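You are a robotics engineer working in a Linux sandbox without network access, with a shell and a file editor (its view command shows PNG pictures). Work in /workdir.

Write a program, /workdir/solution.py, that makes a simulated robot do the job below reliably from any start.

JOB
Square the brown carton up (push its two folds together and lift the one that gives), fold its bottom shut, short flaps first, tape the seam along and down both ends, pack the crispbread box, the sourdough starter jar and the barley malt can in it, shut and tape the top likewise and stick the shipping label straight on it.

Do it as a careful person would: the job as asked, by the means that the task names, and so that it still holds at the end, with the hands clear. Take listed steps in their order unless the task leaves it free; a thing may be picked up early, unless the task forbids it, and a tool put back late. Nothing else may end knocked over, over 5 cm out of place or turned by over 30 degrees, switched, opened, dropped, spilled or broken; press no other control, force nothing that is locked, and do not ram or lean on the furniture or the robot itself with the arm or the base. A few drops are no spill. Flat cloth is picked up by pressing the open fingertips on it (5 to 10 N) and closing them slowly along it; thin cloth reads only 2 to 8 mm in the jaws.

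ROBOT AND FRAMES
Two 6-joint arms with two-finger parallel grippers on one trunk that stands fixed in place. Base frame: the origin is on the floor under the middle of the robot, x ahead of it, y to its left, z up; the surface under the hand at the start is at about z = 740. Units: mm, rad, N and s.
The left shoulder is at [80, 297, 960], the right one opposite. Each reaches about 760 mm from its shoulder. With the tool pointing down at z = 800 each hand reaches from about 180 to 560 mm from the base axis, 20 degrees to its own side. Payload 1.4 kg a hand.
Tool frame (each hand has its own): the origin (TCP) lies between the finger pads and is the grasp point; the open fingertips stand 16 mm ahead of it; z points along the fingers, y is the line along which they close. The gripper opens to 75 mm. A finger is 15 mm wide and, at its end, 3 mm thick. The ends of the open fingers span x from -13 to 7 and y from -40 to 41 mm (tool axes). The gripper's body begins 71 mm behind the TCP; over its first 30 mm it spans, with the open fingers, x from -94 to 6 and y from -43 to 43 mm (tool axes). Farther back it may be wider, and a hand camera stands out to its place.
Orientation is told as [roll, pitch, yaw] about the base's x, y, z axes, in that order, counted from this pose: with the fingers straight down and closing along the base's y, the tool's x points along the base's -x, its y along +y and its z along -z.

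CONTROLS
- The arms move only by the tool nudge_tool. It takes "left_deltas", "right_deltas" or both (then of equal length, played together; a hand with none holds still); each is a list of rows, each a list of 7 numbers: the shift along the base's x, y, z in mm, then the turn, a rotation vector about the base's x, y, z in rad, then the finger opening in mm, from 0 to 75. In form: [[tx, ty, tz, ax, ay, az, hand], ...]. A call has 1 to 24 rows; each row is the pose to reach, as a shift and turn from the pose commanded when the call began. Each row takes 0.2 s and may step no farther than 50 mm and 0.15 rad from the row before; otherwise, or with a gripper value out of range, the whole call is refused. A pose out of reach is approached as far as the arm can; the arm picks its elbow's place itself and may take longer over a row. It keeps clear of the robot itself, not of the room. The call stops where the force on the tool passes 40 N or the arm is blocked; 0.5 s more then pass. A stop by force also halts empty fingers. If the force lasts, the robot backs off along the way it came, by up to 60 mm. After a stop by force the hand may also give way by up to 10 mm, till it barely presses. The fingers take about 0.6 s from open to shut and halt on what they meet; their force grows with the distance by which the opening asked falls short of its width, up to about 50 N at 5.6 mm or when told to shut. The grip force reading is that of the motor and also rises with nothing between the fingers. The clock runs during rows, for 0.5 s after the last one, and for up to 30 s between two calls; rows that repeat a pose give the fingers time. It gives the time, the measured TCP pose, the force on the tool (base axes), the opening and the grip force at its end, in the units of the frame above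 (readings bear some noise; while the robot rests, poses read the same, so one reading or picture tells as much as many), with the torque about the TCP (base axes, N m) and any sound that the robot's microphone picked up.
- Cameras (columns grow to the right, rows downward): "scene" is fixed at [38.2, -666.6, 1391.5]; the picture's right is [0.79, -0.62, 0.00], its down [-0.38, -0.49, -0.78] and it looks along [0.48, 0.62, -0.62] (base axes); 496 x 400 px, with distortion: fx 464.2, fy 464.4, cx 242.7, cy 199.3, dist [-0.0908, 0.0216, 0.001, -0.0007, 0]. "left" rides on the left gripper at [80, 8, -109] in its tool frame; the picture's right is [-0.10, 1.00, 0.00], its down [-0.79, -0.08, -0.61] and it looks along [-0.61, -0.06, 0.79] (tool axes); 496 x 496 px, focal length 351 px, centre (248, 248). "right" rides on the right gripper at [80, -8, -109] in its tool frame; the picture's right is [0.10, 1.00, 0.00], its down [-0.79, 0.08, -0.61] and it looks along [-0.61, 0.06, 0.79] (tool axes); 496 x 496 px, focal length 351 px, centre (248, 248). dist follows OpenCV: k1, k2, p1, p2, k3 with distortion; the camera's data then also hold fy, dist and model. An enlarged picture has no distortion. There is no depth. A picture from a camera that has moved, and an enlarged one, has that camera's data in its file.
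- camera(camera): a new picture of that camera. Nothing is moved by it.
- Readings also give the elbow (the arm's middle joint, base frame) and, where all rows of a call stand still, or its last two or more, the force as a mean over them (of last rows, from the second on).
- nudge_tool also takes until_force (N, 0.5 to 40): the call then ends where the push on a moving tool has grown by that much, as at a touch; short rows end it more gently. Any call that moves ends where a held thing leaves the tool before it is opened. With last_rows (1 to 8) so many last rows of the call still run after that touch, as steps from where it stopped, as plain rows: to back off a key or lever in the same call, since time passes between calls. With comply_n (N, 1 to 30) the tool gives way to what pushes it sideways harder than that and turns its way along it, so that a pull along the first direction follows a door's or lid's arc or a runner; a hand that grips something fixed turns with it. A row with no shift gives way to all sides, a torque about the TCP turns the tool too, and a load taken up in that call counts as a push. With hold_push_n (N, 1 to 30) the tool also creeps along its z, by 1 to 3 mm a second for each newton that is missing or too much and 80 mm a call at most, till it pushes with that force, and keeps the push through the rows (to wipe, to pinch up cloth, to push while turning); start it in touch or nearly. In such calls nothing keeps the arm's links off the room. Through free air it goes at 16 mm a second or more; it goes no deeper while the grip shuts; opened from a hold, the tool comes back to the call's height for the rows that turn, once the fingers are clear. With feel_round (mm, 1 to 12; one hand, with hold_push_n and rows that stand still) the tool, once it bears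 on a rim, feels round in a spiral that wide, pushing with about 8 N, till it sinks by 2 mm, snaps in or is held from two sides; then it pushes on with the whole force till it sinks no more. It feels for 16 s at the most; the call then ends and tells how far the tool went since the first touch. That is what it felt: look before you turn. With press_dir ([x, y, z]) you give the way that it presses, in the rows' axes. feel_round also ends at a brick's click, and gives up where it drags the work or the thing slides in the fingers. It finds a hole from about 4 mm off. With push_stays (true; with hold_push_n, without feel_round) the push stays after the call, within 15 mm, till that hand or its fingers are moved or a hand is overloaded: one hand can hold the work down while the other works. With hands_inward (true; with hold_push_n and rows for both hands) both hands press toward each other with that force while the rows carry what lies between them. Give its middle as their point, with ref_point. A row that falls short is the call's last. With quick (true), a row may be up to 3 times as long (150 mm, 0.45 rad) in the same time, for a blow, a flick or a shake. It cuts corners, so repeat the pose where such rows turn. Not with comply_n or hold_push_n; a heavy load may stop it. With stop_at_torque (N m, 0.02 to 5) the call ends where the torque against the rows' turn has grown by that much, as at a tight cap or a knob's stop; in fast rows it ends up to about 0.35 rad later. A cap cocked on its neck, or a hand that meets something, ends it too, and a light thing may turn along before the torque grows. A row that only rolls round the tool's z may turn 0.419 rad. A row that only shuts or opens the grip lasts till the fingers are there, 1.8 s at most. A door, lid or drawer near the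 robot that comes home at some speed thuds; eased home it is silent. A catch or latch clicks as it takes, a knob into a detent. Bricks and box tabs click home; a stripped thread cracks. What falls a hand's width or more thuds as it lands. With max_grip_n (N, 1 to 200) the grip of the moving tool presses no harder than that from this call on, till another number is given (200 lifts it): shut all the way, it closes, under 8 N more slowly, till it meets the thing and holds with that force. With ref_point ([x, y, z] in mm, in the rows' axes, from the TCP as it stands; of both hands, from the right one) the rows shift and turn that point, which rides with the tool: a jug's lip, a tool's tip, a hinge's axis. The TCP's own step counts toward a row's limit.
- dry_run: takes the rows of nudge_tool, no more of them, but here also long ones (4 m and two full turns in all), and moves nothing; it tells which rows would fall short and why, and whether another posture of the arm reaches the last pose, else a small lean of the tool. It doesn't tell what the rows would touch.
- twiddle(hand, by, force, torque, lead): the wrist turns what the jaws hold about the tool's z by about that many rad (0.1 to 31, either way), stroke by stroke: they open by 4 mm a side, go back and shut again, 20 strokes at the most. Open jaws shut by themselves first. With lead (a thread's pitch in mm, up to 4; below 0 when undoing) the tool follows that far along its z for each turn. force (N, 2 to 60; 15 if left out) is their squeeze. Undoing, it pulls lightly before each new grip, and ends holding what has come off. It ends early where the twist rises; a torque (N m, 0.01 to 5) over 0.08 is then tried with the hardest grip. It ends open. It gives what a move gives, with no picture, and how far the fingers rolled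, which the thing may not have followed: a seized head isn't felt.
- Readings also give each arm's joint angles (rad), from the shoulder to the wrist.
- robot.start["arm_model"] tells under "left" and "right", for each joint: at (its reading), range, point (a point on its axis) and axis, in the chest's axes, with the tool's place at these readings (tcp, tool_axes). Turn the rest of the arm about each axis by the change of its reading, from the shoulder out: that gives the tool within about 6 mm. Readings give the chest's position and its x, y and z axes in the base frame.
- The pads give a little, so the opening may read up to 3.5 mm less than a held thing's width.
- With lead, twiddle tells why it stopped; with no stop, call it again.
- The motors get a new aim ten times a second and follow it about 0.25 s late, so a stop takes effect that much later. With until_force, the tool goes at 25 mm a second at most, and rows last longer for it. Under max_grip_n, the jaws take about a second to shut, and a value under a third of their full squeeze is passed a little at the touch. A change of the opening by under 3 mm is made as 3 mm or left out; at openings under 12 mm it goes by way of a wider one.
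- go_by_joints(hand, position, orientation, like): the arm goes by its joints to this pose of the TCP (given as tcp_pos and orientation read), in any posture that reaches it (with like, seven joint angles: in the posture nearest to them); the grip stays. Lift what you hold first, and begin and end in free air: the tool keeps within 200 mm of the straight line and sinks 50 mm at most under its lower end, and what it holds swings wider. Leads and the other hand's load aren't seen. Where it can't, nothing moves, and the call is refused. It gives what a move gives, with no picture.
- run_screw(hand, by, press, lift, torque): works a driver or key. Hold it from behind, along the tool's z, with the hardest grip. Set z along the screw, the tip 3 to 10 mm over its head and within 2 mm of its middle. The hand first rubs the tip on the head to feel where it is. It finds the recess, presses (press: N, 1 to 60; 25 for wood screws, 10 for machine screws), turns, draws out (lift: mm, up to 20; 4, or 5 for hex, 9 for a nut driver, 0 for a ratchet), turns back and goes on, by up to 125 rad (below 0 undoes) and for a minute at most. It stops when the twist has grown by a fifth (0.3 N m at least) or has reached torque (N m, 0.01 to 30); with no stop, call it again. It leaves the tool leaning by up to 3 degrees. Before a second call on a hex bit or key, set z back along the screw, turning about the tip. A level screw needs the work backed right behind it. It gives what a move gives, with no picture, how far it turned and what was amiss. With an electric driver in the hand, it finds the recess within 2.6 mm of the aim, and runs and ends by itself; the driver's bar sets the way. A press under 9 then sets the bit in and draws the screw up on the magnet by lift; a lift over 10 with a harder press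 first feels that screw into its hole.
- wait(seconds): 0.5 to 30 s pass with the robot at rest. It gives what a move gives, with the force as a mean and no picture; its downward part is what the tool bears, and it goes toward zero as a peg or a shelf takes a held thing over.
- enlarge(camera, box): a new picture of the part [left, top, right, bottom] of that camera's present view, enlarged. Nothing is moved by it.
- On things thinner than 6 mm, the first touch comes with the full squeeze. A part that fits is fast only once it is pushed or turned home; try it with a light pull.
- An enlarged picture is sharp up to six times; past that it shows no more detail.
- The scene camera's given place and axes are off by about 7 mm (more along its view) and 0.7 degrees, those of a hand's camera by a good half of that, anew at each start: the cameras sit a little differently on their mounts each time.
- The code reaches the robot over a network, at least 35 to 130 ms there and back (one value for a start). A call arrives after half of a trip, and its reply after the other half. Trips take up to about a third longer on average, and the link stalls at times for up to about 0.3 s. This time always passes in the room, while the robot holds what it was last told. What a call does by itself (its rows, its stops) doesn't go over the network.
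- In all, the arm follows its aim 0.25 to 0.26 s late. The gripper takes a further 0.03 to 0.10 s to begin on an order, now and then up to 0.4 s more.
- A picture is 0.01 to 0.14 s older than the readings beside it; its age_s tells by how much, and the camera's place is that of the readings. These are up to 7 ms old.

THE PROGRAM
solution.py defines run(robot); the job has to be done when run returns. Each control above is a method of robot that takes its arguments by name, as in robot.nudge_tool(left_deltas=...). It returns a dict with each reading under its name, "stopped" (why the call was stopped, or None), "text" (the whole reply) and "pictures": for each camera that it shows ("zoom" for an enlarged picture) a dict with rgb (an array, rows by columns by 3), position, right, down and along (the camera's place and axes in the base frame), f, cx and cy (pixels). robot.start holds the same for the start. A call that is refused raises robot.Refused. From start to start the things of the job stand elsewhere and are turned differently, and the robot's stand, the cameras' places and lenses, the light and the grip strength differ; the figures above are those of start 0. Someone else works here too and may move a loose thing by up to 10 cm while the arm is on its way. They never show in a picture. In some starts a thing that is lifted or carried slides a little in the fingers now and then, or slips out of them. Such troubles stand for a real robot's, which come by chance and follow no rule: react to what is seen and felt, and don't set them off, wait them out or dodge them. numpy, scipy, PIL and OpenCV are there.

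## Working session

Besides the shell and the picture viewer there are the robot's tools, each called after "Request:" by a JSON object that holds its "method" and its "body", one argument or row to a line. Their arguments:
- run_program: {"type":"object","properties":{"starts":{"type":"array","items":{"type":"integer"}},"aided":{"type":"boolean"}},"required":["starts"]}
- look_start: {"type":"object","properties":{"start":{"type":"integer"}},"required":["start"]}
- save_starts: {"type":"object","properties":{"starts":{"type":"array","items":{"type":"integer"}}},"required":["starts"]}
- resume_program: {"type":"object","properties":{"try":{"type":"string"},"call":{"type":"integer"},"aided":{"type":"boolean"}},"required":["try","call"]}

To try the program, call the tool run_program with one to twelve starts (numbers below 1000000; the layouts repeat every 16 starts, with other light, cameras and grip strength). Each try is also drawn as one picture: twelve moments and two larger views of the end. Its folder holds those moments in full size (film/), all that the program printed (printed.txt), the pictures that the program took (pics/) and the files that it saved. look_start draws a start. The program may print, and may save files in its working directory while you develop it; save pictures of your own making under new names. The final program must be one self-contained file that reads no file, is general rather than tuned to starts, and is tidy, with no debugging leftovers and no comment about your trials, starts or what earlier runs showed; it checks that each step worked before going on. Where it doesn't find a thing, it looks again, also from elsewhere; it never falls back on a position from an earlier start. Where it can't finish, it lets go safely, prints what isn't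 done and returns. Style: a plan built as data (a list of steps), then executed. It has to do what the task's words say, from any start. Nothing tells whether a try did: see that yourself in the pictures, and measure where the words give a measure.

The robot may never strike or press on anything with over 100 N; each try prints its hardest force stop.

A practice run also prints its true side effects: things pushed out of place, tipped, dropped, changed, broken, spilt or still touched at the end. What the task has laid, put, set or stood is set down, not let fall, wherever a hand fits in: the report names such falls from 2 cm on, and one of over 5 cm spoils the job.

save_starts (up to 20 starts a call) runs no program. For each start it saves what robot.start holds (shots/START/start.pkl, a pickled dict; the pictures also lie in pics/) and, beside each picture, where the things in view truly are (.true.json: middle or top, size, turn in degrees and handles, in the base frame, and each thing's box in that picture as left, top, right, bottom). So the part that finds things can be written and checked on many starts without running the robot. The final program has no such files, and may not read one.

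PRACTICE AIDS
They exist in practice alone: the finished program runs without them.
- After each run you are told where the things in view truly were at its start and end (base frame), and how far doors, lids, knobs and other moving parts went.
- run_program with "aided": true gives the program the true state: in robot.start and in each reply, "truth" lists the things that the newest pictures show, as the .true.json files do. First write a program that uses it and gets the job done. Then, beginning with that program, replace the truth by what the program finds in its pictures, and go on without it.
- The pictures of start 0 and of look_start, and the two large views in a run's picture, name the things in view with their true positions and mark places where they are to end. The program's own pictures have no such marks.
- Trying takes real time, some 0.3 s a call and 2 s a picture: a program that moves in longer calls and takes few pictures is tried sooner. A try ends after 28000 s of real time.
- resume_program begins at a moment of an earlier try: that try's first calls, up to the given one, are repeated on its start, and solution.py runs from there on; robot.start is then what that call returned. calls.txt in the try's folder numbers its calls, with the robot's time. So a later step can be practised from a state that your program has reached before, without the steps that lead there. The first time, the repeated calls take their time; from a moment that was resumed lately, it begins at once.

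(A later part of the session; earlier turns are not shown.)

```bash
cd /workdir; cat src/50_bench.py src/60_goods.py
```

```text
# ---------------------------------------------------------------- the work bench

LOOKOUT = {hand: Pose((330, 290 * SIDE[hand], 1035), down(-3 * SIDE[hand], 20)) for hand in HANDS}
# Postures (x, y, z, yaw, lean, side, as for the left hand) from which the cameras show the arms' errors.
POSTURES = ((400, 150, 1020, -25, 16, 0), (430, 140, 900, -85, 5, 0), (440, 170, 930, 20, 5, -40),
            (330, 110, 880, -35, 35, 0), (470, 150, 900, -110, -5, 25))


def mirrored(x, y, z, yaw, lean, side):
    return {hand: Pose((x, y * s, z), down(yaw * s, lean, side * s)) for hand, s in SIDE.items()}


def best_fit(fits):
    return max(filter(None, fits), key=lambda fit: fit.match, default=None)


def fullest_fit(fits):
    """Of poses of one shape, the one with the most outline borne out: one that hides much of it matches cheaply."""
    return max(filter(None, fits), key=lambda fit: fit.support * fit.match ** 0.3, default=None)


class Bench:
    """What is known of the table and the things on it, with the means to look at them and to get about."""

    def __init__(self, robot):
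        self.arms, self.things = Arms(robot), {}
        self.eyes = Eyes(self.arms, self.things)
        self.edge = self.ends = self.site = self.flat_site = None
        self.held, self.homes, self.lost, self.packed, self.awkward = {}, {}, {}, set(), set()
        self.sights, self.landings = [], []
        self.prise_height = 9.5

    @property
    def carton(self):
        return self.things['carton']

    @property
    def free(self):
        return [hand for hand in HANDS if hand not in self.held]

    def put(self, thing):
        self.things[thing.name] = thing
        return thing

    def hold(self, hand, thing, pose):
        """The hand has the thing at about that pose in tool axes, centred and squared by the jaws."""
        self.things.pop(thing.name, None)
        if not thing.round_one:
            across = pose.R[:, 1] * np.sign(pose.R[1, 1])
            pose = Pose(R=from_rotvec(np.cross(across, Y))) * pose
        pose = pose.shifted(-pose(thing.grip_y * Y)[1] * Y)
        middle = pose(20 * X if thing.name == GUN.name else 0 * X)
        if hand not in self.held:
            self.arms.goal[hand] = Way(self.arms.aim(hand), None, -thing.weight * Z, middle)
        self.held[hand] = thing.moved(pose)
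        self.arms.load[hand] = Load(thing.weight, middle, np.column_stack([pose(thing.balls[:, :3]), thing.balls[:, 3]]))

    def release(self, hand, pose=None):
        thing, way, load = self.held.pop(hand), self.arms.goal[hand], self.arms.load[hand]
        self.arms.goal[hand] = Way(way.pose, None, way.force + load.weight * Z, load.middle)
        self.arms.load[hand] = Load()
        if pose is not None:
            self.put(thing.moved(pose))

    def grips(self, hand, thing):
        return abs(self.arms.opening(hand) + 1.5 - thing.width) < 7

    def check_grip(self, hand):
        if not self.grips(hand, self.held[hand]):
            raise Trouble(f'the {self.held[hand].name} has left the fingers')

    def look_in_hand(self, hand, cameras):
        """Measures how the held thing lies between the jaws."""
        self.check_grip(hand)
        thing, tool = self.held[hand], self.arms.pose(hand)
        views = self.views(thing.between(tool), cameras)
        guesses = [thing.moved(Pose(R=turn(Y, angle)) * thing.pose).between(tool) for angle in (0, 10, -10, 20, -20)]
        found = fullest_fit(self.eyes.fit(guess, views, (16, 12, 8, 5, 3, 2), learn=False) for guess in guesses)
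        if found:
            found = self.eyes.fit(found, views, (5, 3, 2), learn=False) or found
            self.hold(hand, thing, tool.inv() * found.pose)
        return self.held[hand]

    def lift(self, hand, height):
        """Takes up part of the weight, and then raises the hand briskly: a loaded arm that creeps would count as blocked."""
        pose, load = self.arms.aim(hand), self.arms.load[hand]
        self.arms.run({hand: Way(pose.shifted(Z), None, -0.4 * load.weight * Z, load.middle)})
        self.arms.run({hand: Way(pose.shifted(height * Z), pace=height / 3)})

    def blocks(self, without=()):
        """The table, what stands beside and behind it, and the things on it."""
        if self.ends is None:
            room = (((150, -900, 0), (1200, 900, 830)), ((0, 450, 0), (1200, 900, 2000)),
                    ((0, -900, 0), (1200, -450, 920)), ((620, -900, 0), (1200, 900, 1200)))
            return [block(Pose(), *corners) for corners in room]
        right, left = self.ends
        room = (((self.edge - 10, -900, 0), (1200, 900, TABLE - 10)), ((0, left + 110, 0), (1200, 1200, 2000)),
                ((0, -1200, 0), (1200, right - 100, 910)))
        leaflet = block(Pose((max(630, self.edge + 370), 0, TABLE), turn(Y, 26)), (0, -270, -100), (300, 380, 320))
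        return [block(Pose(), *corners) for corners in room] + [leaflet] + \
            [part for name, thing in self.things.items() if name not in without for part in thing.blocks()]

    def ease(self, stages, without=()):
        """The least free distance (mm) that these stages leave, a joint near its end counting as little."""
        router, in_joints, in_room = Router(self.arms, self.blocks(without)), 60.0, 60.0
        for stage in stages:
            joints = {hand: joints_for(hand, way.pose)[0] for hand, way in stage.items()}
            for hand, q in joints.items():
                room, idle = self.arms.room(hand, stage[hand].pose), OTHER[hand]
                others = [joints.get(idle)]
                if idle in self.held and idle not in stage:
                    others = [joints_for(idle, pose)[0] for pose in (self.arms.aim(idle), self.arms.sent[idle])]
                in_joints = min(in_joints, 150 * room - 5)
                if room > 0:
                    in_room = min(in_room, *[router.clearance(hand, q, other, stage[hand].gap) for other in others])
        return float(min(in_joints, in_room, in_joints + in_room - 15))

    def go(self, targets, pace=45.0):
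        """Brings hands through free air to their targets, each a pose or a Way. Fingers shut first and open last."""
        arms = self.arms
        arms.regain()
        ways = {hand: target if isinstance(target, Way) else Way(target) for hand, target in targets.items()}
        for idle in set(HANDS) - set(ways) - set(self.held):
            joints = {hand: joints_for(hand, ways.get(hand, arms.goal[hand]).pose)[0] for hand in HANDS}
            if not arms.goal[idle].force.any() and Router(arms, []).between(joints) < 22:
                ways[idle] = Way(HOME[idle])
        arms.trim.update({hand: np.zeros(6) for hand in ways})
        shutting = {hand: Way(arms.aim(hand), way.gap, rest=2) for hand, way in ways.items()
                    if way.gap is not None and way.gap < arms.gap[hand] - 3}
        if shutting:
            arms.run(shutting)
        stages = Router(arms, self.blocks()).stages({hand: way.pose for hand, way in ways.items()}, pace)
        arms.run(*stages, {hand: Way(way.pose, way.gap, rest=1) for hand, way in ways.items()})

    def watching(self, hands, point, distance):
        """A free stage in which the hands' cameras have a point well in view."""
        def choices(hand):
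            for rise, swing in itertools.product((50, 40, 62), (20, 0, 40, -20, -40)):
                yaw = bearing(point - FOOT[hand]) - swing * SIDE[hand]
                R = down(yaw, 70 - rise)
                eye = point + distance * (sin(rise) * Z - cos(rise) * heading(yaw))
                yield Way(Pose(eye - R @ vec(80, 0, -109), R), 75)

        best = [sorted(choices(hand), key=lambda way: -min(30.0, self.ease([{hand: way}])))[:6] for hand in hands]
        return max((dict(zip(hands, ways)) for ways in itertools.product(*best)),
                   key=lambda stage: min(30.0, self.ease([stage])))

    def views(self, thing, hands):
        views = [self.eyes.hand_view(hand) for hand in hands]
        return views + [self.eyes.scene_view(thing.pose.p, 150 + thing.girth / 2.5)]

    def patches(self, thing, views):
        taken = [other.block() for name, other in self.things.items() if name != thing.name]
        return self.eyes.patches(thing, views, taken + [block(Pose(), (0, -900, 0), (self.edge + 10, 900, 1000))])

    def find(self, thing, views):
        """The thing wherever on the table these views show it, or None."""
        quarters = np.array_split(np.arange(0, thing.period or 1, 7.5) - thing.period / 2, thing.period // 90 or 1)
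        best = None
        for patch in self.patches(thing, views):
            guesses = [self.eyes.search(patch, views[:7], min(100.0, thing.girth / 7), turns, 9) for turns in quarters]
            best = fullest_fit([best] + [self.eyes.fit(guess, views, (20, 14, 10, 7, 5, 3, 2), learn=False) for guess in guesses])
            if best and best.match > 0.65:
                break
        return best

    def locate(self, thing, views):
        """The thing where it was expected or near there, or None."""
        found = self.eyes.fit(thing, views, learn=False)
        if found is None or found.match < 0.65:
            turns = np.arange(-40, 41, 8) if thing.period else [0]
            other = self.eyes.fit(self.eyes.search(thing, views, 126, turns, 9), views, learn=False)
            if other and (found is None or other.match > found.match + 0.05):
                found = other
        return found

    def measure(self, thing, views, rivals=None):
        """Locates a thing and learns from it. Where it fits poorly, its rivals are tried too."""
        found = self.locate(thing, views)
        if rivals and (found is None or found.match < 0.85):
            other = best_fit(self.locate(rival, views) for rival in rivals(found or thing))
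            if other and (found is None or other.match > found.match + 0.05):
                found = other
        return found and self.eyes.fit(found, views, (3, 2))

    def overviews(self):
        """Views of the whole table, from one place after another."""
        for poses in (LOOKOUT, mirrored(*POSTURES[0]), HOME):
            self.go({hand: Way(poses[hand], 75) for hand in self.free})
            yield [self.eyes.hand_view(hand) for hand in self.free] + [self.eyes.scene_view(vec(480, 0, TABLE), 1100)]

    def look(self, thing, hands=HANDS, rivals=None):
        """Measures a thing from where the hands are; if that fails, they look from elsewhere and come back."""
        stations = {hand: self.arms.goal[hand] for hand in self.free}
        for went, views in enumerate(itertools.chain([self.views(thing, hands)], self.overviews())):
            found = self.measure(thing, views, rivals) or self.find(thing, views)
            if found:
                self.sights = views
                self.put(found)
                if went and found.pose.gap_to(thing.pose)[0] < 15:
                    self.go(stations)
                return found
        raise Trouble(f'the {thing.name} is not to be seen')

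    def inspect(self, expected=None):
        """The free hands stand back and measure the carton, in whatever state it is."""
        carton = self.put(expected or self.carton)
        self.go(self.watching(self.free, carton.pose.p, 330))
        return self.look(carton, self.free, lambda found: found.rivals() + self.landings)

    def retrieve(self, name):
        """Looks for a thing that has slipped from the fingers, however it has come to lie."""
        for views in self.overviews():
            found = best_fit(self.find(resting, views) for resting in RESTINGS[name])
            if found:
                return self.put(found)
        return None


def calibrate(bench, views):
    """Finds the flat carton, and from it the errors of the arms and cameras."""
    arms, eyes, reaches = bench.arms, bench.eyes, (35, 25, 18, 12, 8, 5, 3, 2, 2)
    slots = np.array([(-35, side * y, 4.5) for side in (1, -1) for y in range(60, 120, 5)])
    for guess in list(eyes.patches(Carton().posed(), views[:5], [])):
        arms.errors, arms.doubt = first_errors()
        carton = eyes.fit(eyes.search(guess, views[2:5], 96, np.arange(0, 180, 6), 12), views, reaches)
        if carton and carton.match > 0.65:
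            poses = [carton.pose.turned(Z, angle) for angle in (0, 180)]
            carton = carton.posed(min(poses, key=lambda pose: np.nanmean(eyes.shade(views, pose(slots), 'light'))))
            arms.errors, arms.doubt = first_errors()
            return eyes.fit(carton, views, reaches) or carton
    raise Trouble('the flat carton is not to be seen')


def survey(bench):
    """Finds everything on the table, and the errors of the arms and cameras."""
    eyes, views = bench.eyes, []
    bench.things.clear()
    bench.ends = None
    for poses in (LOOKOUT, HOME, *[mirrored(*posture) for posture in POSTURES]):
        bench.go({hand: Way(pose, 75) for hand, pose in poses.items()})
        views += [eyes.hand_view(hand) for hand in HANDS]
        if poses is HOME:
            views.append(eyes.scene_view(vec(480, 0, TABLE), 1100))
    bench.go(HOME)
    bench.put(calibrate(bench, views))
    lines = np.array([[(x, y, TABLE) for y in range(-400, 400, 10)] for x in range(170, 420, 5)])
    light = np.array([eyes.shade([view], lines, 'light') for view in views])
    steps = np.nanmean(np.abs(light[:, 2:] - light[:, :-2]).clip(0, 0.1), (0, 2))
    bench.edge = float(lines[1 + np.nanargmax(steps), 0, 0])
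    for thing in (GUN, FEEDER, *GOODS):
        found = bench.find(thing, views)
        for patch in list(bench.patches(thing, views))[:2]:
            if found is None:
                hand = 'left' if patch.pose.p[1] > 0 else 'right'
                bench.go(bench.watching([hand], patch.pose.p, 300))
                found = bench.find(thing, bench.views(patch, [hand]) + views)
        if found is None:
            raise Trouble(f'the {thing.name} is not to be seen')
        views.append(eyes.scene_view(found.pose.p, 150 + thing.girth / 4))
        bench.put(eyes.fit(found, views, (5, 3, 2)) or found)
    sides = np.concatenate([thing.footprint()[:, 1] for thing in bench.things.values()])
    bench.ends = sides.min(), sides.max()
    bench.site = vec(max(450.0, bench.edge + 95), 0, TABLE)
    bench.homes[GUN.name] = bench.things[GUN.name].pose


# ---------------------------------------------------------------- taking and setting down

HOVER = 45.0
# Nearer to the robot than this, a leaning hand has no room to take a thing.
NEAREST = 280.0


def backed_off(pose, distance=HOVER):
    return pose.shifted(-distance * pose.R[:, 2])


def hand_for(thing):
    return 'left' if thing.pose.p[1] > 0 else 'right'


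def grips_on(thing, leans):
    """Tool poses, in the thing's axes, that take it by its top."""
    yaws, shifts = (range(0, 360, 20), (0,)) if thing.round_one else ((0, 180), (0, -22))
    return [Pose(shift * heading(yaw) + (thing.high[2] - 20) * Z, down(yaw, lean))
            for lean in leans for yaw in yaws for shift in shifts]


def grip_ease(bench, hand, thing, grip):
    pose = thing.pose * grip
    return bench.ease([{hand: Way(pose, 75)}, {hand: Way(backed_off(pose), 75)}], without=[thing.name])


def take(bench, hand, thing, grip, gap=75.0):
    """Closes the hand on a thing, after a last look from just above it. Where someone has moved it, it has a new home."""
    arms, expected = bench.arms, thing.pose
    for _ in range(4):
        bench.go({hand: Way(backed_off(thing.pose * grip), gap)})
        seen = bench.look(thing, [hand])
        moved, thing = (seen.pose * grip).gap_to(backed_off(arms.aim(hand), -HOVER)), seen
        if moved[0] < 12 and moved[1] < 0.15:
            break
    else:
        raise Trouble(f'the {thing.name} does not stay put')
    if grip_ease(bench, hand, thing, grip) < -8 and thing.name != GUN.name:
        raise Trouble(f'there is no room for the fingers at the {thing.name}')
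    pose = thing.pose * grip
    arms.run({hand: Way(backed_off(pose, HOVER - 12), pace=12)}, {hand: Way(pose, pace=10, rest=1)})
    arms.settle(hand)
    arms.grip([hand], 0, thing.width, thing.squeeze)
    if not bench.grips(hand, thing):
        raise Trouble(f'the fingers have missed the {thing.name}')
    if thing.name != GUN.name or thing.pose.gap_to(expected)[0] > 20:
        bench.homes[thing.name] = thing.pose
    bench.hold(hand, thing, arms.pose(hand).inv() * thing.pose)


def set_down(bench, hand, pose, gap=75.0, away=None):
    """Lowers what the hand holds from just above that pose, opens the fingers and draws them away."""
    arms, thing = bench.arms, bench.held[hand]
    tool = pose * thing.pose.inv()
    arms.run({hand: Way(tool.shifted(9 * Z), pace=8)},
             {hand: Way(tool, force=-(1.5 + thing.weight) * Z, at=thing.pose.p, pace=4, rest=2)})
    if arms.tip(hand)[2] > arms.aim(hand)(TIP)[2] + 25:
        raise Trouble(f'the {thing.name} does not go down')
    bench.check_grip(hand)
    bench.release(hand, pose)
    arms.run({hand: Way(tool, gap)})
    arms.grip([hand], gap)
    arms.run({hand: Way(backed_off(tool, HOVER + 10) if away is None else tool.shifted(away), pace=12)})


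def carry_to(bench, hand, pose):
    """Sets what the hand holds down at that pose on the table."""
    thing = bench.held[hand]
    bench.go({hand: pose.shifted(22 * Z) * thing.pose.inv()}, pace=25)
    set_down(bench, hand, pose)
    bench.look((thing.kind.moved(pose) if pose.R[2, 2] > 0.9 else thing.moved(pose)), [hand])


def move_aside(bench, thing, spot):
    """Stands a good upright on that spot."""
    hand = hand_for(thing)
    yaws = range(0, 360, 40) if thing.round_one or not thing.upright else bearing(spot - FOOT[hand]) + vec(0, 180)
    goals = [lying(*level(spot, TABLE - thing.low[2]), yaw) for yaw in yaws]
    grips = grips_on(thing, (5, 20) if thing.upright else (42, 52, 62))
    grips = sorted(grips, key=lambda grip: -min(25.0, grip_ease(bench, hand, thing, grip)))[:8]
    grip, goal = max(itertools.product(grips, goals), key=lambda pair: min(
        grip_ease(bench, hand, thing, pair[0]), grip_ease(bench, hand, thing.moved(pair[1]), pair[0]), 25.0)
        - 3 * pair[1].gap_to(thing.pose)[1])
    take(bench, hand, thing, grip)
    bench.lift(hand, 22)
    carry_to(bench, hand, goal)


def clear_place(bench):
    """Chooses where to square the carton up, and moves the goods out of the way of that work."""
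    def rehearsal(site):
        stages, carton, track = [], bench.carton, [bench.carton]
        while not lies_ready(carton, site):
            moves, cartons = flat_shift(bench.arms, carton, site)
            stages, carton, track = stages + moves, cartons[-1], track + cartons
        return stages + squaring(carton), track

    def merit(site):
        stages, track = rehearsal(site)
        rim = np.vstack([carton.footprint() for carton in track[3:]] + [level(site, TABLE + 5)])
        free = [off_block(rim, 0, *bench.things[name].block()) for name in (GUN.name, FEEDER.name)]
        free.append(bench.ease(stages, without=['carton'] + [good.name for good in GOODS]) + 10)
        return min(*free, 20.0) - 0.02 * abs(site[1] + 30) - 0.06 * abs(site[0] - bench.site[0])

    bench.flat_site = max((bench.site + (x, y, 0) for x in (0, -25, -50) for y in range(-110, 51, 20)
                           if x == 0 or bench.site[0] + x >= bench.edge + 120), key=merit)
    stages, track = rehearsal(bench.flat_site)
    stages.append({'right': Way(bench.homes[GUN.name] * GUN_GRIP['right'], 50)})
    balls = np.vstack([np.column_stack([way.pose(on_tool[:, :3]), on_tool[:, 3]]) for stage in stages
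                       for hand, way in stage.items() for on_tool in [hand_balls(hand, 40)]])
    swept = [carton.block() for carton in track] + [block(Pose(bench.site), (-200, -220, 0), (200, 260, 200))]

    def freedom(thing, spots):
        others = [other.block() for name, other in bench.things.items() if name not in (thing.name, 'carton')]
        middles, radii = spots[:, None] + thing.balls[:, :3] @ thing.pose.R.T, thing.balls[:, 3]
        return np.min([off_balls(middles, radii, balls[:, :3], balls[:, 3])]
                      + [off_block(middles, radii, *part) for part in swept], 0), \
            np.min([off_block(middles, radii, *part) for part in others], 0)

    for good in sorted(GOODS, key=lambda good: -abs(bench.things[good.name].pose.p[1])):
        thing = bench.things[good.name]
        hand, now = hand_for(thing), freedom(thing, thing.pose.p[None])[0][0]
        if now > 15:
            continue
        spots = np.array([(x, y, thing.pose.p[2]) for x in np.arange(max(bench.edge + thing.high[0] + 15, NEAREST), 540, 10)
                          for y in np.arange(bench.ends[0] + 25, bench.ends[1] - 20, 10) if y * SIDE[hand] > 0])
        work, neighbours = freedom(thing.moved(Pose(thing.pose.p)), spots)
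        merits = np.minimum(np.minimum(work, 45), neighbours - 5) - 0.03 * np.linalg.norm(spots - thing.pose.p, axis=1)
        if work[np.argmax(merits)] > now + 10:
            move_aside(bench, thing, spots[np.argmax(merits)])
```

```bash
cd /workdir; cat src/20_arms.py
```

```text
# ---------------------------------------------------------------- moving the arms

STIFFNESS = vec(80, 80, 80, 10, 10, 10)
FRICTION = vec(6.5, 11, 17.5, 21.5, 19.5, 15.5) / 1000
LOAD_FRICTION = vec(0, 1.7, 0, 0, 0, 0) / 1000
SAG = vec(0, 0.55, 0.45, 0, 0, 0) / 1000
FLEX = vec(0, 0.8, 0.6, 5, 9, 9) / 1000
PLAY = vec(3, 0.8, 0.6, 2.1, 3, 2.5) / 1000
MOST_LEAD = 0.52
FULL_GRIP = 200
NO_FORCE = np.zeros(3)
# Unknown errors. For each arm: six joint zeros, its foot's shift and turn, its camera's shift and turn.
ERROR_SLOT = {'left': slice(0, 18), 'right': slice(18, 36), 'scene': slice(36, 42)}
ERROR_SIZE = np.r_[2 * [0.015, 0.015, 0.015, 0.05, 0.035, 0.04, 2, 2, 2, 0.004, 0.004, 0.001,
                        3, 3, 3, 0.006, 0.006, 0.006], 5, 5, 5, 0.008, 0.008, 0.008]


def first_errors():
    """The errors to start from and their covariance; the joint zeros cancel at the middle of the work space."""
    errors, mixing = np.zeros(len(ERROR_SIZE)), np.eye(len(ERROR_SIZE))
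    for hand in HANDS:
        at = ERROR_SLOT[hand].start
        errors[at + 8], errors[at + 10] = -3.0, -0.015
        middle = joints_for(hand, Pose((375, 250 * SIDE[hand], 900), DOWN))[0]
        mixing[at + 6:at + 9, at:at + 6] = -jacobian(hand, middle)[:3]
    return errors, mixing @ np.diag(ERROR_SIZE ** 2) @ mixing.T


def displaced(pose, error):
    return Pose(pose.p + error[:3], from_rotvec(error[3:]) @ pose.R)


def footing(hand, errors):
    """How the whole arm is displaced."""
    return displaced(Pose(FOOT[hand]), errors[ERROR_SLOT[hand]][6:12]) * Pose(-FOOT[hand])


def true_tool(hand, q, errors):
    return footing(hand, errors) * tool_at(hand, q + errors[ERROR_SLOT[hand]][:6])


class Trouble(Exception):
    """A step has not worked."""


class Way:
    """A pose that a hand passes, with its finger gap there and the force that it gives at the tool point `at`."""

    def __init__(self, pose, gap=None, force=NO_FORCE, at=TIP, pace=35.0, rest=0):
        self.pose, self.gap, self.force, self.at, self.pace, self.rest = pose, gap, force, at, pace, rest

    def toward(self, other, share, gap):
        weights = vec((1 - share) * norm(self.force), share * norm(other.force)) + 1e-9
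        return Way(self.pose.toward(other.pose, share), gap, self.force + share * (other.force - self.force),
                   weights @ [self.at, other.at] / weights.sum())


class Load:
    """What a hand carries: its weight, its middle of mass and balls that cover it, in tool axes."""

    def __init__(self, weight=0.0, middle=NO_FORCE, balls=()):
        self.weight, self.middle, self.balls = weight, middle, np.reshape(balls, (-1, 4))


class Arms:
    """Moves both hands to true poses, allowing for the joints' errors, friction and give."""

    def __init__(self, robot):
        self.robot = robot
        self.reply = robot.start
        self.errors, self.doubt = first_errors()
        self.load = {hand: Load() for hand in HANDS}
        self.gap = {hand: float(np.clip(self.reply[hand + '_finger_gap'], 0, 75)) for hand in HANDS}
        self.sent, self.goal, self.drag, self.trim = {}, {}, {}, {}
        self.most_grip = dict.fromkeys(HANDS, FULL_GRIP)
        self.adrift = set()
        self.heard = ''
        for hand in HANDS:
            self.take_stock(hand)

    def take_stock(self, hand):
        """The hand is commanded to where it is."""
        self.sent[hand] = self.reading(hand)
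        self.slacken(hand)
        self.goal[hand] = Way(self.sent[hand])
        self.goal[hand] = Way(self.pose(hand), None, -self.load[hand].weight * Z, self.load[hand].middle)

    def slacken(self, hand):
        """Leaves to the joints' friction what it can bear of the load: a command far above a still hand counts as blocked."""
        load, q = self.load[hand], joints_for(hand, self.sent[hand])[0]
        self.drag[hand] = -np.sign(joint_torques(hand, q, load.weight * Z, load.middle).round(1))
        self.trim[hand] = np.zeros(6)

    def call(self, control, **arguments):
        reply = getattr(self.robot, control)(**arguments)
        if 'left_tcp_pos' in reply:
            self.reply = reply
        if control not in ('camera', 'enlarge'):
            self.heard += ' '.join(re.findall(r'heard: (.*)', reply['text'])) + ' '
        return reply

    def reading(self, hand):
        angles = Rotation.from_euler('xyz', self.reply[hand + '_orientation'])
        return Pose(self.reply[hand + '_tcp_pos'], angles.as_matrix() @ DOWN)

    def opening(self, hand):
        return self.reply[hand + '_finger_gap']

    def force(self, hand):
        return np.array(self.reply[hand + '_wrist_force'], float)

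    def effort(self, hand, q, way):
        """Joint torques for the load and the push; a push is kept below what would count as a blocked arm."""
        load, push = self.load[hand], joint_torques(hand, q, way.force, way.at)
        if norm(way.force) > 15:
            push /= max(1.0, norm(jacobian(hand, q)[3:] @ (push / STIFFNESS)) / MOST_LEAD)
        return joint_torques(hand, q, load.weight * Z, load.middle) + push

    def give(self, hand, way):
        """How far the command has to lie beyond the pose for the load and the push."""
        q = joints_for(hand, way.pose)[0]
        return jacobian(hand, q)[:3] @ (self.effort(hand, q, way) / STIFFNESS)

    def bent_joints(self, hand):
        """The joint angles as read, with the links' bend but without the zeros' errors."""
        q = joints_for(hand, self.reading(hand))[0]
        return q - FLEX * (own_weight(hand, q) + self.effort(hand, q, self.goal[hand])) - PLAY * self.drag[hand]

    def pose(self, hand):
        return true_tool(hand, self.bent_joints(hand), self.errors)

    def joints(self, hand, pose):
        return joints_for(hand, footing(hand, self.errors).inv() * pose)

    def room(self, hand, pose):
        return self.joints(hand, pose)[1]

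    def tip(self, hand):
        return self.pose(hand)(TIP)

    def aim(self, hand):
        return self.goal[hand].pose

    def miss(self, hand):
        return norm(self.tip(hand) - self.aim(hand)(TIP))

    def on_tool(self, hand, gap=None):
        gap = max(self.gap[hand], self.opening(hand)) if gap is None else gap
        return np.vstack([hand_balls(hand, gap), self.load[hand].balls])

    def command_for(self, hand, q, way, drag):
        effort, weight = self.effort(hand, q, way), own_weight(hand, q)
        q = (q - self.errors[ERROR_SLOT[hand]][:6] + self.trim[hand] + FLEX * (weight + effort) + SAG * weight
             + effort / STIFFNESS + drag * (FRICTION + LOAD_FRICTION * np.abs(weight + effort) + PLAY))
        return np.clip(q, JOINT_RANGE[:, 0] + 0.01, JOINT_RANGE[:, 1] - 0.01)

    def spread(self, stages):
        """Cuts stages (each a dict of hand: Way) into short steps."""
        last, gaps, steps = dict(self.goal), dict(self.gap), []
        for stage in stages:
            count = 1
            for hand, way in stage.items():
                shift, angle = last[hand].pose.gap_to(way.pose)
                push = norm(self.give(hand, way) - self.give(hand, Way(way.pose, None, last[hand].force, last[hand].at)))
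                count = max(count, math.ceil(max(shift / way.pace, angle / min(0.13, 0.04 + way.pace / 400), push / 22) - 0.01))
                gaps[hand] = gaps[hand] if way.gap is None else way.gap
            for i in range(count + max(way.rest for way in stage.values())):
                share = min(1.0, (i + 1) / count)
                steps.append({hand: last[hand].toward(way, share, gaps[hand]) for hand, way in stage.items()})
            last.update(stage)
        return steps

    def first_of(self, steps):
        """As many steps as one call takes: a push that grows much within a call would count as a blocked arm.

        So would a load that is taken up in a short call, so a loaded hand is let go on while it travels.
        """
        def allowed(hand, way):
            return 36 + bool(self.load[hand].weight) * self.aim(hand).gap_to(way.pose)[0]

        before = {hand: self.give(hand, self.goal[hand]) for hand in HANDS}
        for count, step in enumerate(steps[1:24], 1):
            if any(norm(self.give(hand, way) - before[hand]) > allowed(hand, way) for hand, way in step.items()):
                return steps[:count]
        return steps[:24]

    def rows_for(self, steps):
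        """For each row and each hand that it moves: the pose to command, the Way and the joints' drag."""
        sent, drag, rows = dict(self.sent), dict(self.drag), []
        joints = {hand: self.joints(hand, self.aim(hand))[0] for hand in HANDS}
        for number, step in enumerate(steps):
            wanted, count = {}, 1
            for hand, way in step.items():
                q, room = self.joints(hand, way.pose)
                if room < -0.2:
                    raise Trouble(f'the {hand} hand cannot reach {way.pose.p.round()}')
                drag[hand] = np.clip(drag[hand] + (q - joints[hand]) / 0.002, -1, 1)
                joints[hand] = q
                wanted[hand] = tool_at(hand, self.command_for(hand, q, way, drag[hand]))
                shift, angle = sent[hand].gap_to(wanted[hand])
                count = max(count, math.ceil(max(shift / 49, angle / 0.147)))
            rows += [(number, {hand: (sent[hand].toward(wanted[hand], (i + 1) / count), step[hand], drag[hand])
                               for hand in step}) for i in range(count)]
            sent.update(wanted)
        return rows

    def deltas(self, hand, rows):
        """The hand's rows for the robot, and its state after each of them."""
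        sent, way = self.sent[hand], self.goal[hand]
        states = [(sent, Way(way.pose, self.gap[hand], way.force, way.at), self.drag[hand])]
        for _, row in rows:
            states.append(row.get(hand, states[-1]))
        return [[*map(float, pose.p - sent.p), *map(float, rotvec(pose.R @ sent.R.T)), float(way.gap)]
                for pose, way, _ in states[1:]], states

    def run(self, *stages, **options):
        """Takes the hands through the stages."""
        steps, shortfalls = self.spread(stages), 0
        while steps:
            rows = self.rows_for(self.first_of(steps))
            while len(rows) > 24:
                rows = [row for row in rows if row[0] < rows[24][0]] or rows[:24]
            moves = {hand: self.deltas(hand, rows) for hand in HANDS if any(hand in row for _, row in rows)}
            reply = self.call('nudge_tool', **{hand + '_deltas': move[0] for hand, move in moves.items()}, **options)
            short = {hand: (int(row), float(by)) for hand, row, by in
                     re.findall(r'(\w+) hand out of reach.*?row (\d+).*?short by ([\d.]+)', reply['text'])}
            last = [int(row) for row in re.findall(r'row (\d+)', reply['stopped'] or '')]
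            last = min(last + [row for row, _ in short.values()] + [len(rows)])
            for hand, (_, states) in moves.items():
                self.sent[hand], self.goal[hand], self.drag[hand] = states[last]
                self.gap[hand] = self.goal[hand].gap
                if hand in short:
                    step = states[last - 1][0].gap_to(self.sent[hand])[0]
                    self.sent[hand] = self.sent[hand].toward(states[last - 1][0], short[hand][1] / max(step, short[hand][1], 1))
                    self.adrift.add(hand)
            steps = steps[rows[last - 1][0] + 1:]
            if reply['stopped']:
                steps = self.after_stop(reply['stopped'], shortfalls, steps)
            shortfalls += bool(short or reply['stopped'])
            if shortfalls > 6:
                raise Trouble('the arms cannot go that way')

    def after_stop(self, reason, shortfalls, steps):
        """A stop leaves both hands commanded to where they are. Gives the steps that take them back to their goals and on.

        Card that leaves the fingers is no trouble, nor is an arm that lags for a while. A push that makes it lag is eased.
        """
        goals = dict(self.goal)
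        for hand in HANDS:
            self.take_stock(hand)
        self.adrift.update(HANDS)
        loaded = any(self.load[hand].weight and f'{hand} hand' in reason for hand in HANDS)
        pushing = [hand for hand in HANDS if norm(goals[hand].force) > 10 and f'{hand} hand' in reason and 'blocked' in reason]
        lagging = 'blocked' in reason and 'on something' not in reason
        if not ('left the tool' in reason and not loaded or 'blocked' in reason and shortfalls < (4 if pushing or lagging else 1)):
            raise Trouble(reason.split(';')[0])
        if lagging and steps:
            goals = {hand: way for hand, way in goals.items() if not (self.load[hand].weight and hand in steps[0])}
        goals, *steps = [{hand: Way(way.pose, way.gap, way.force * (0.9 if hand in pushing else 1), way.at, way.pace, way.rest)
                          for hand, way in step.items()} for step in [goals] + steps]
        return self.spread([goals]) + steps

    def grip(self, hands, gap, width=0.0, force=FULL_GRIP):
        """Sets the fingers, and waits till they are there, have met something that wide or stand still."""
        limit = {'max_grip_n': force} if any(self.most_grip[hand] != force for hand in hands) else {}
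        self.most_grip.update(dict.fromkeys(hands, force))
        for _ in range(5):
            before = {hand: self.opening(hand) for hand in hands}
            self.run({hand: Way(way.pose, gap, way.force, way.at, rest=2) for hand, way in self.goal.items() if hand in hands}, **limit)
            if all(abs(self.opening(hand) - gap) < width + 2 or abs(self.opening(hand) - before[hand]) < 0.5 for hand in hands):
                break

    def ease_off(self):
        """Ends all pushes, and draws the hands a little away from where they work."""
        for hand in sorted(HANDS, key=lambda hand: self.load[hand].weight):
            pose, along = self.pose(hand), self.pose(hand).R[:, 2]
            self.run({hand: Way(pose, pace=15, rest=1)})
            if self.load[hand].balls.size:
                shifts = [100 * Z, 50 * Z]
            else:
                shifts = [35 * Z - 60 * along, -60 * along, 40 * Z, -25 * along]
                if self.opening(hand) > self.gap[hand] + 1.5:
                    self.grip([hand], min(75.0, self.opening(hand) + 35))
            reachable = [pose.shifted(shift) for shift in shifts if self.room(hand, pose.shifted(shift)) > 0.03]
            self.run(*[{hand: Way(away, pace=12)} for away in reachable[:1]])

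    def settle(self, *hands):
        """In free air: takes out the error that the joints' friction has left."""
        for _ in range(2):
            hands = [hand for hand in hands if self.miss(hand) > 2]
            for hand in hands:
                miss = self.joints(hand, self.aim(hand))[0] - self.joints(hand, self.pose(hand))[0]
                miss = np.where(np.abs(miss) > 0.0025, miss, 0).clip(-0.02, 0.02)
                self.trim[hand] = self.trim[hand] + np.where(miss * self.drag[hand] < 0, miss / 2, miss)
                self.drag[hand] = np.where(miss, np.sign(miss), self.drag[hand])
            if hands:
                self.run({hand: Way(self.aim(hand), rest=1) for hand in hands})

    def regain(self):
        """In free air: makes sure again of the commanded pose after rows that fell short."""
        for hand in sorted(self.adrift):
            self.take_stock(hand)
            pose = self.sent[hand]
            try:
                self.call('go_by_joints', hand=hand, position=list(map(float, pose.p)),
                          orientation=list(map(float, Rotation.from_matrix(pose.R @ DOWN).as_euler('xyz'))),
                          like=list(map(float, self.reply[hand + '_joint angles'])))
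            except self.robot.Refused:
                continue
            self.adrift.discard(hand)


# ---------------------------------------------------------------- free ways through the room

BODY = [(Pose((45, 0, 780)), vec(115, 425, 88)), (Pose((30, 0, 880)), vec(70, 400, 25))] \
    + [(Pose(FOOT[hand]), vec(62, 62, 60)) for hand in HANDS]
HOME = {hand: Pose((235, 325 * SIDE[hand], 965), down(-12 * SIDE[hand], 3)) for hand in HANDS}


def block(pose, low, high):
    """A box as its middle's pose and its half sizes."""
    return pose * Pose((vec(*low) + high) / 2), (vec(*high) - low) / 2


def off_block(middles, radii, pose, half):
    out = np.abs(pose.inv()(middles)) - half
    return (np.linalg.norm(np.maximum(out, 0), axis=-1) + np.minimum(out.max(-1), 0) - radii).min(-1)


def off_balls(middles, radii, others, other_radii):
    apart = np.linalg.norm(middles[..., :, None, :] - others[..., None, :, :], axis=-1)
    return (apart - radii[:, None] - other_radii).min((-1, -2))


def joint_line(stations):
    """Joint angles in small steps through the stations."""
    line = [stations[0]]
    for start, end in zip(stations, stations[1:]):
        count = max(1, math.ceil(np.max(np.abs(end - start) / vec(0.07, 0.07, 0.07, 0.1, 0.1, 0.12))))
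        line += [start + (end - start) * (i + 1) / count for i in range(count)]
    return np.array(line)


class Router:
    """Finds ways for the hands that keep clear of the blocks, the robot's body and each other."""

    MARGIN = 22.0
    ARM_MARGIN = 18.0

    def __init__(self, arms, blocks):
        self.arms, self.blocks = arms, blocks

    def clearance(self, hand, q, other=None, gap=None):
        """Free distance (mm) at joint angles q; `other` are the other arm's."""
        on_tool = self.arms.on_tool(hand, gap)
        middles, radii = arm_balls(hand, q, on_tool)
        n = len(on_tool)
        free = [off_block(middles, radii, *b) for b in self.blocks]
        free += [off_block(middles[..., :n, :], radii[:n], *b) for b in BODY]
        free.append(off_balls(middles[..., :n, :], radii[:n], middles[..., n:n + 7, :], radii[n:n + 7]))
        if other is not None:
            others = arm_balls(OTHER[hand], other, self.arms.on_tool(OTHER[hand]))
            free.append(off_balls(middles, radii, *others) - self.ARM_MARGIN)
        return np.min(free, 0)

    def between(self, joints):
        """Free distance (mm) between the two arms at these joint angles."""
        return off_balls(*[part for hand, q in joints.items() for part in arm_balls(hand, q, self.arms.on_tool(hand))])

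    def shortfall(self, hand, line, other):
        """By how much a line comes nearer to things than the margin, or than its own ends do."""
        free = self.clearance(hand, line, other)
        tips = arm_chain(hand, line)[2]
        wanted = np.full(len(line), self.MARGIN)
        for end in (0, -1):
            wanted = np.minimum(wanted, free[end] - 2 + 0.2 * np.linalg.norm(tips - tips[end], axis=1))
        return float(np.max(wanted - free))

    def line(self, hand, start, end, other=None):
        def raised(q, height):
            pose = tool_at(hand, q)
            for shift in (height * Z, height * Z - 0.3 * height * pose.R[:, 2], -height * pose.R[:, 2]):
                if self.arms.room(hand, pose.shifted(shift)) > 0.03:
                    return joints_for(hand, pose.shifted(shift))[0]
            return np.clip(q - vec(0, height / 400, 0, 0, 0, 0), *JOINT_RANGE.T)

        firsts = [[]] + [[raised(start, height)] for height in (50, 110, 180)]
        lasts = [[]] + [[raised(end, height)] for height in (50, 110, 180)]
        dice = np.random.default_rng(0)
        middles = [[], [joints_for(hand, HOME[hand])[0]]]
        middles += [[np.clip((start + end) / 2 - vec(0, 0.2, 0, 0, 0, 0) + dice.normal(0, 0.35, 6),
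                             JOINT_RANGE[:, 0] + 0.1, JOINT_RANGE[:, 1] - 0.1)] for _ in range(25)]
        lines = sorted((joint_line([start] + a + b + c + [end]) for a in firsts for b in middles for c in lasts),
                       key=len)
        best = None
        for line in lines:
            short = self.shortfall(hand, line, other)
            if best is None or short < best[0]:
                best = short, line
            if short <= 0:
                break
        return best

    def stages(self, targets, pace):
        """Stages that bring the hands to their target poses: together if that is safe, else in turn."""
        starts = {hand: joints_for(hand, self.arms.aim(hand))[0] for hand in HANDS}
        ends = {hand: joints_for(hand, pose)[0] for hand, pose in targets.items()}
        for hand, pose in targets.items():
            if self.arms.room(hand, pose) < -0.15:
                raise Trouble(f'the {hand} hand cannot reach {pose.p.round()}')
        plans = []
        if len(targets) == 2:
            lines = {hand: self.line(hand, starts[hand], ends[hand])[1] for hand in HANDS}
            shares = np.linspace(0, 1, max(len(line) for line in lines.values()))
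            lines = {hand: np.column_stack([np.interp(shares, np.linspace(0, 1, len(line)), q) for q in line.T])
                     for hand, line in lines.items()}
            plans.append((max(self.shortfall(hand, lines[hand], lines[OTHER[hand]]) for hand in HANDS),
                          [{hand: lines[hand][i] for hand in HANDS} for i in range(1, len(shares))]))
        for order in itertools.permutations(targets):
            if not plans or min(short for short, _ in plans) > 0:
                now, worst, plan = dict(starts), -math.inf, []
                for hand in order:
                    if plan:
                        worst = max(worst, min(self.between(starts), self.between(ends), 40.0) - self.between(now))
                    short, line = self.line(hand, starts[hand], ends[hand], now[OTHER[hand]])
                    now[hand], worst, plan = ends[hand], max(worst, short), plan + [{hand: q} for q in line[1:]]
                plans.append((worst, plan))
        short, plan = min(plans, key=lambda p: p[0])
        if short > self.MARGIN:
            raise Trouble('there is no free way for the hands')
        return [{hand: Way(tool_at(hand, q), pace=pace) for hand, q in step.items()} for step in plan]
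```

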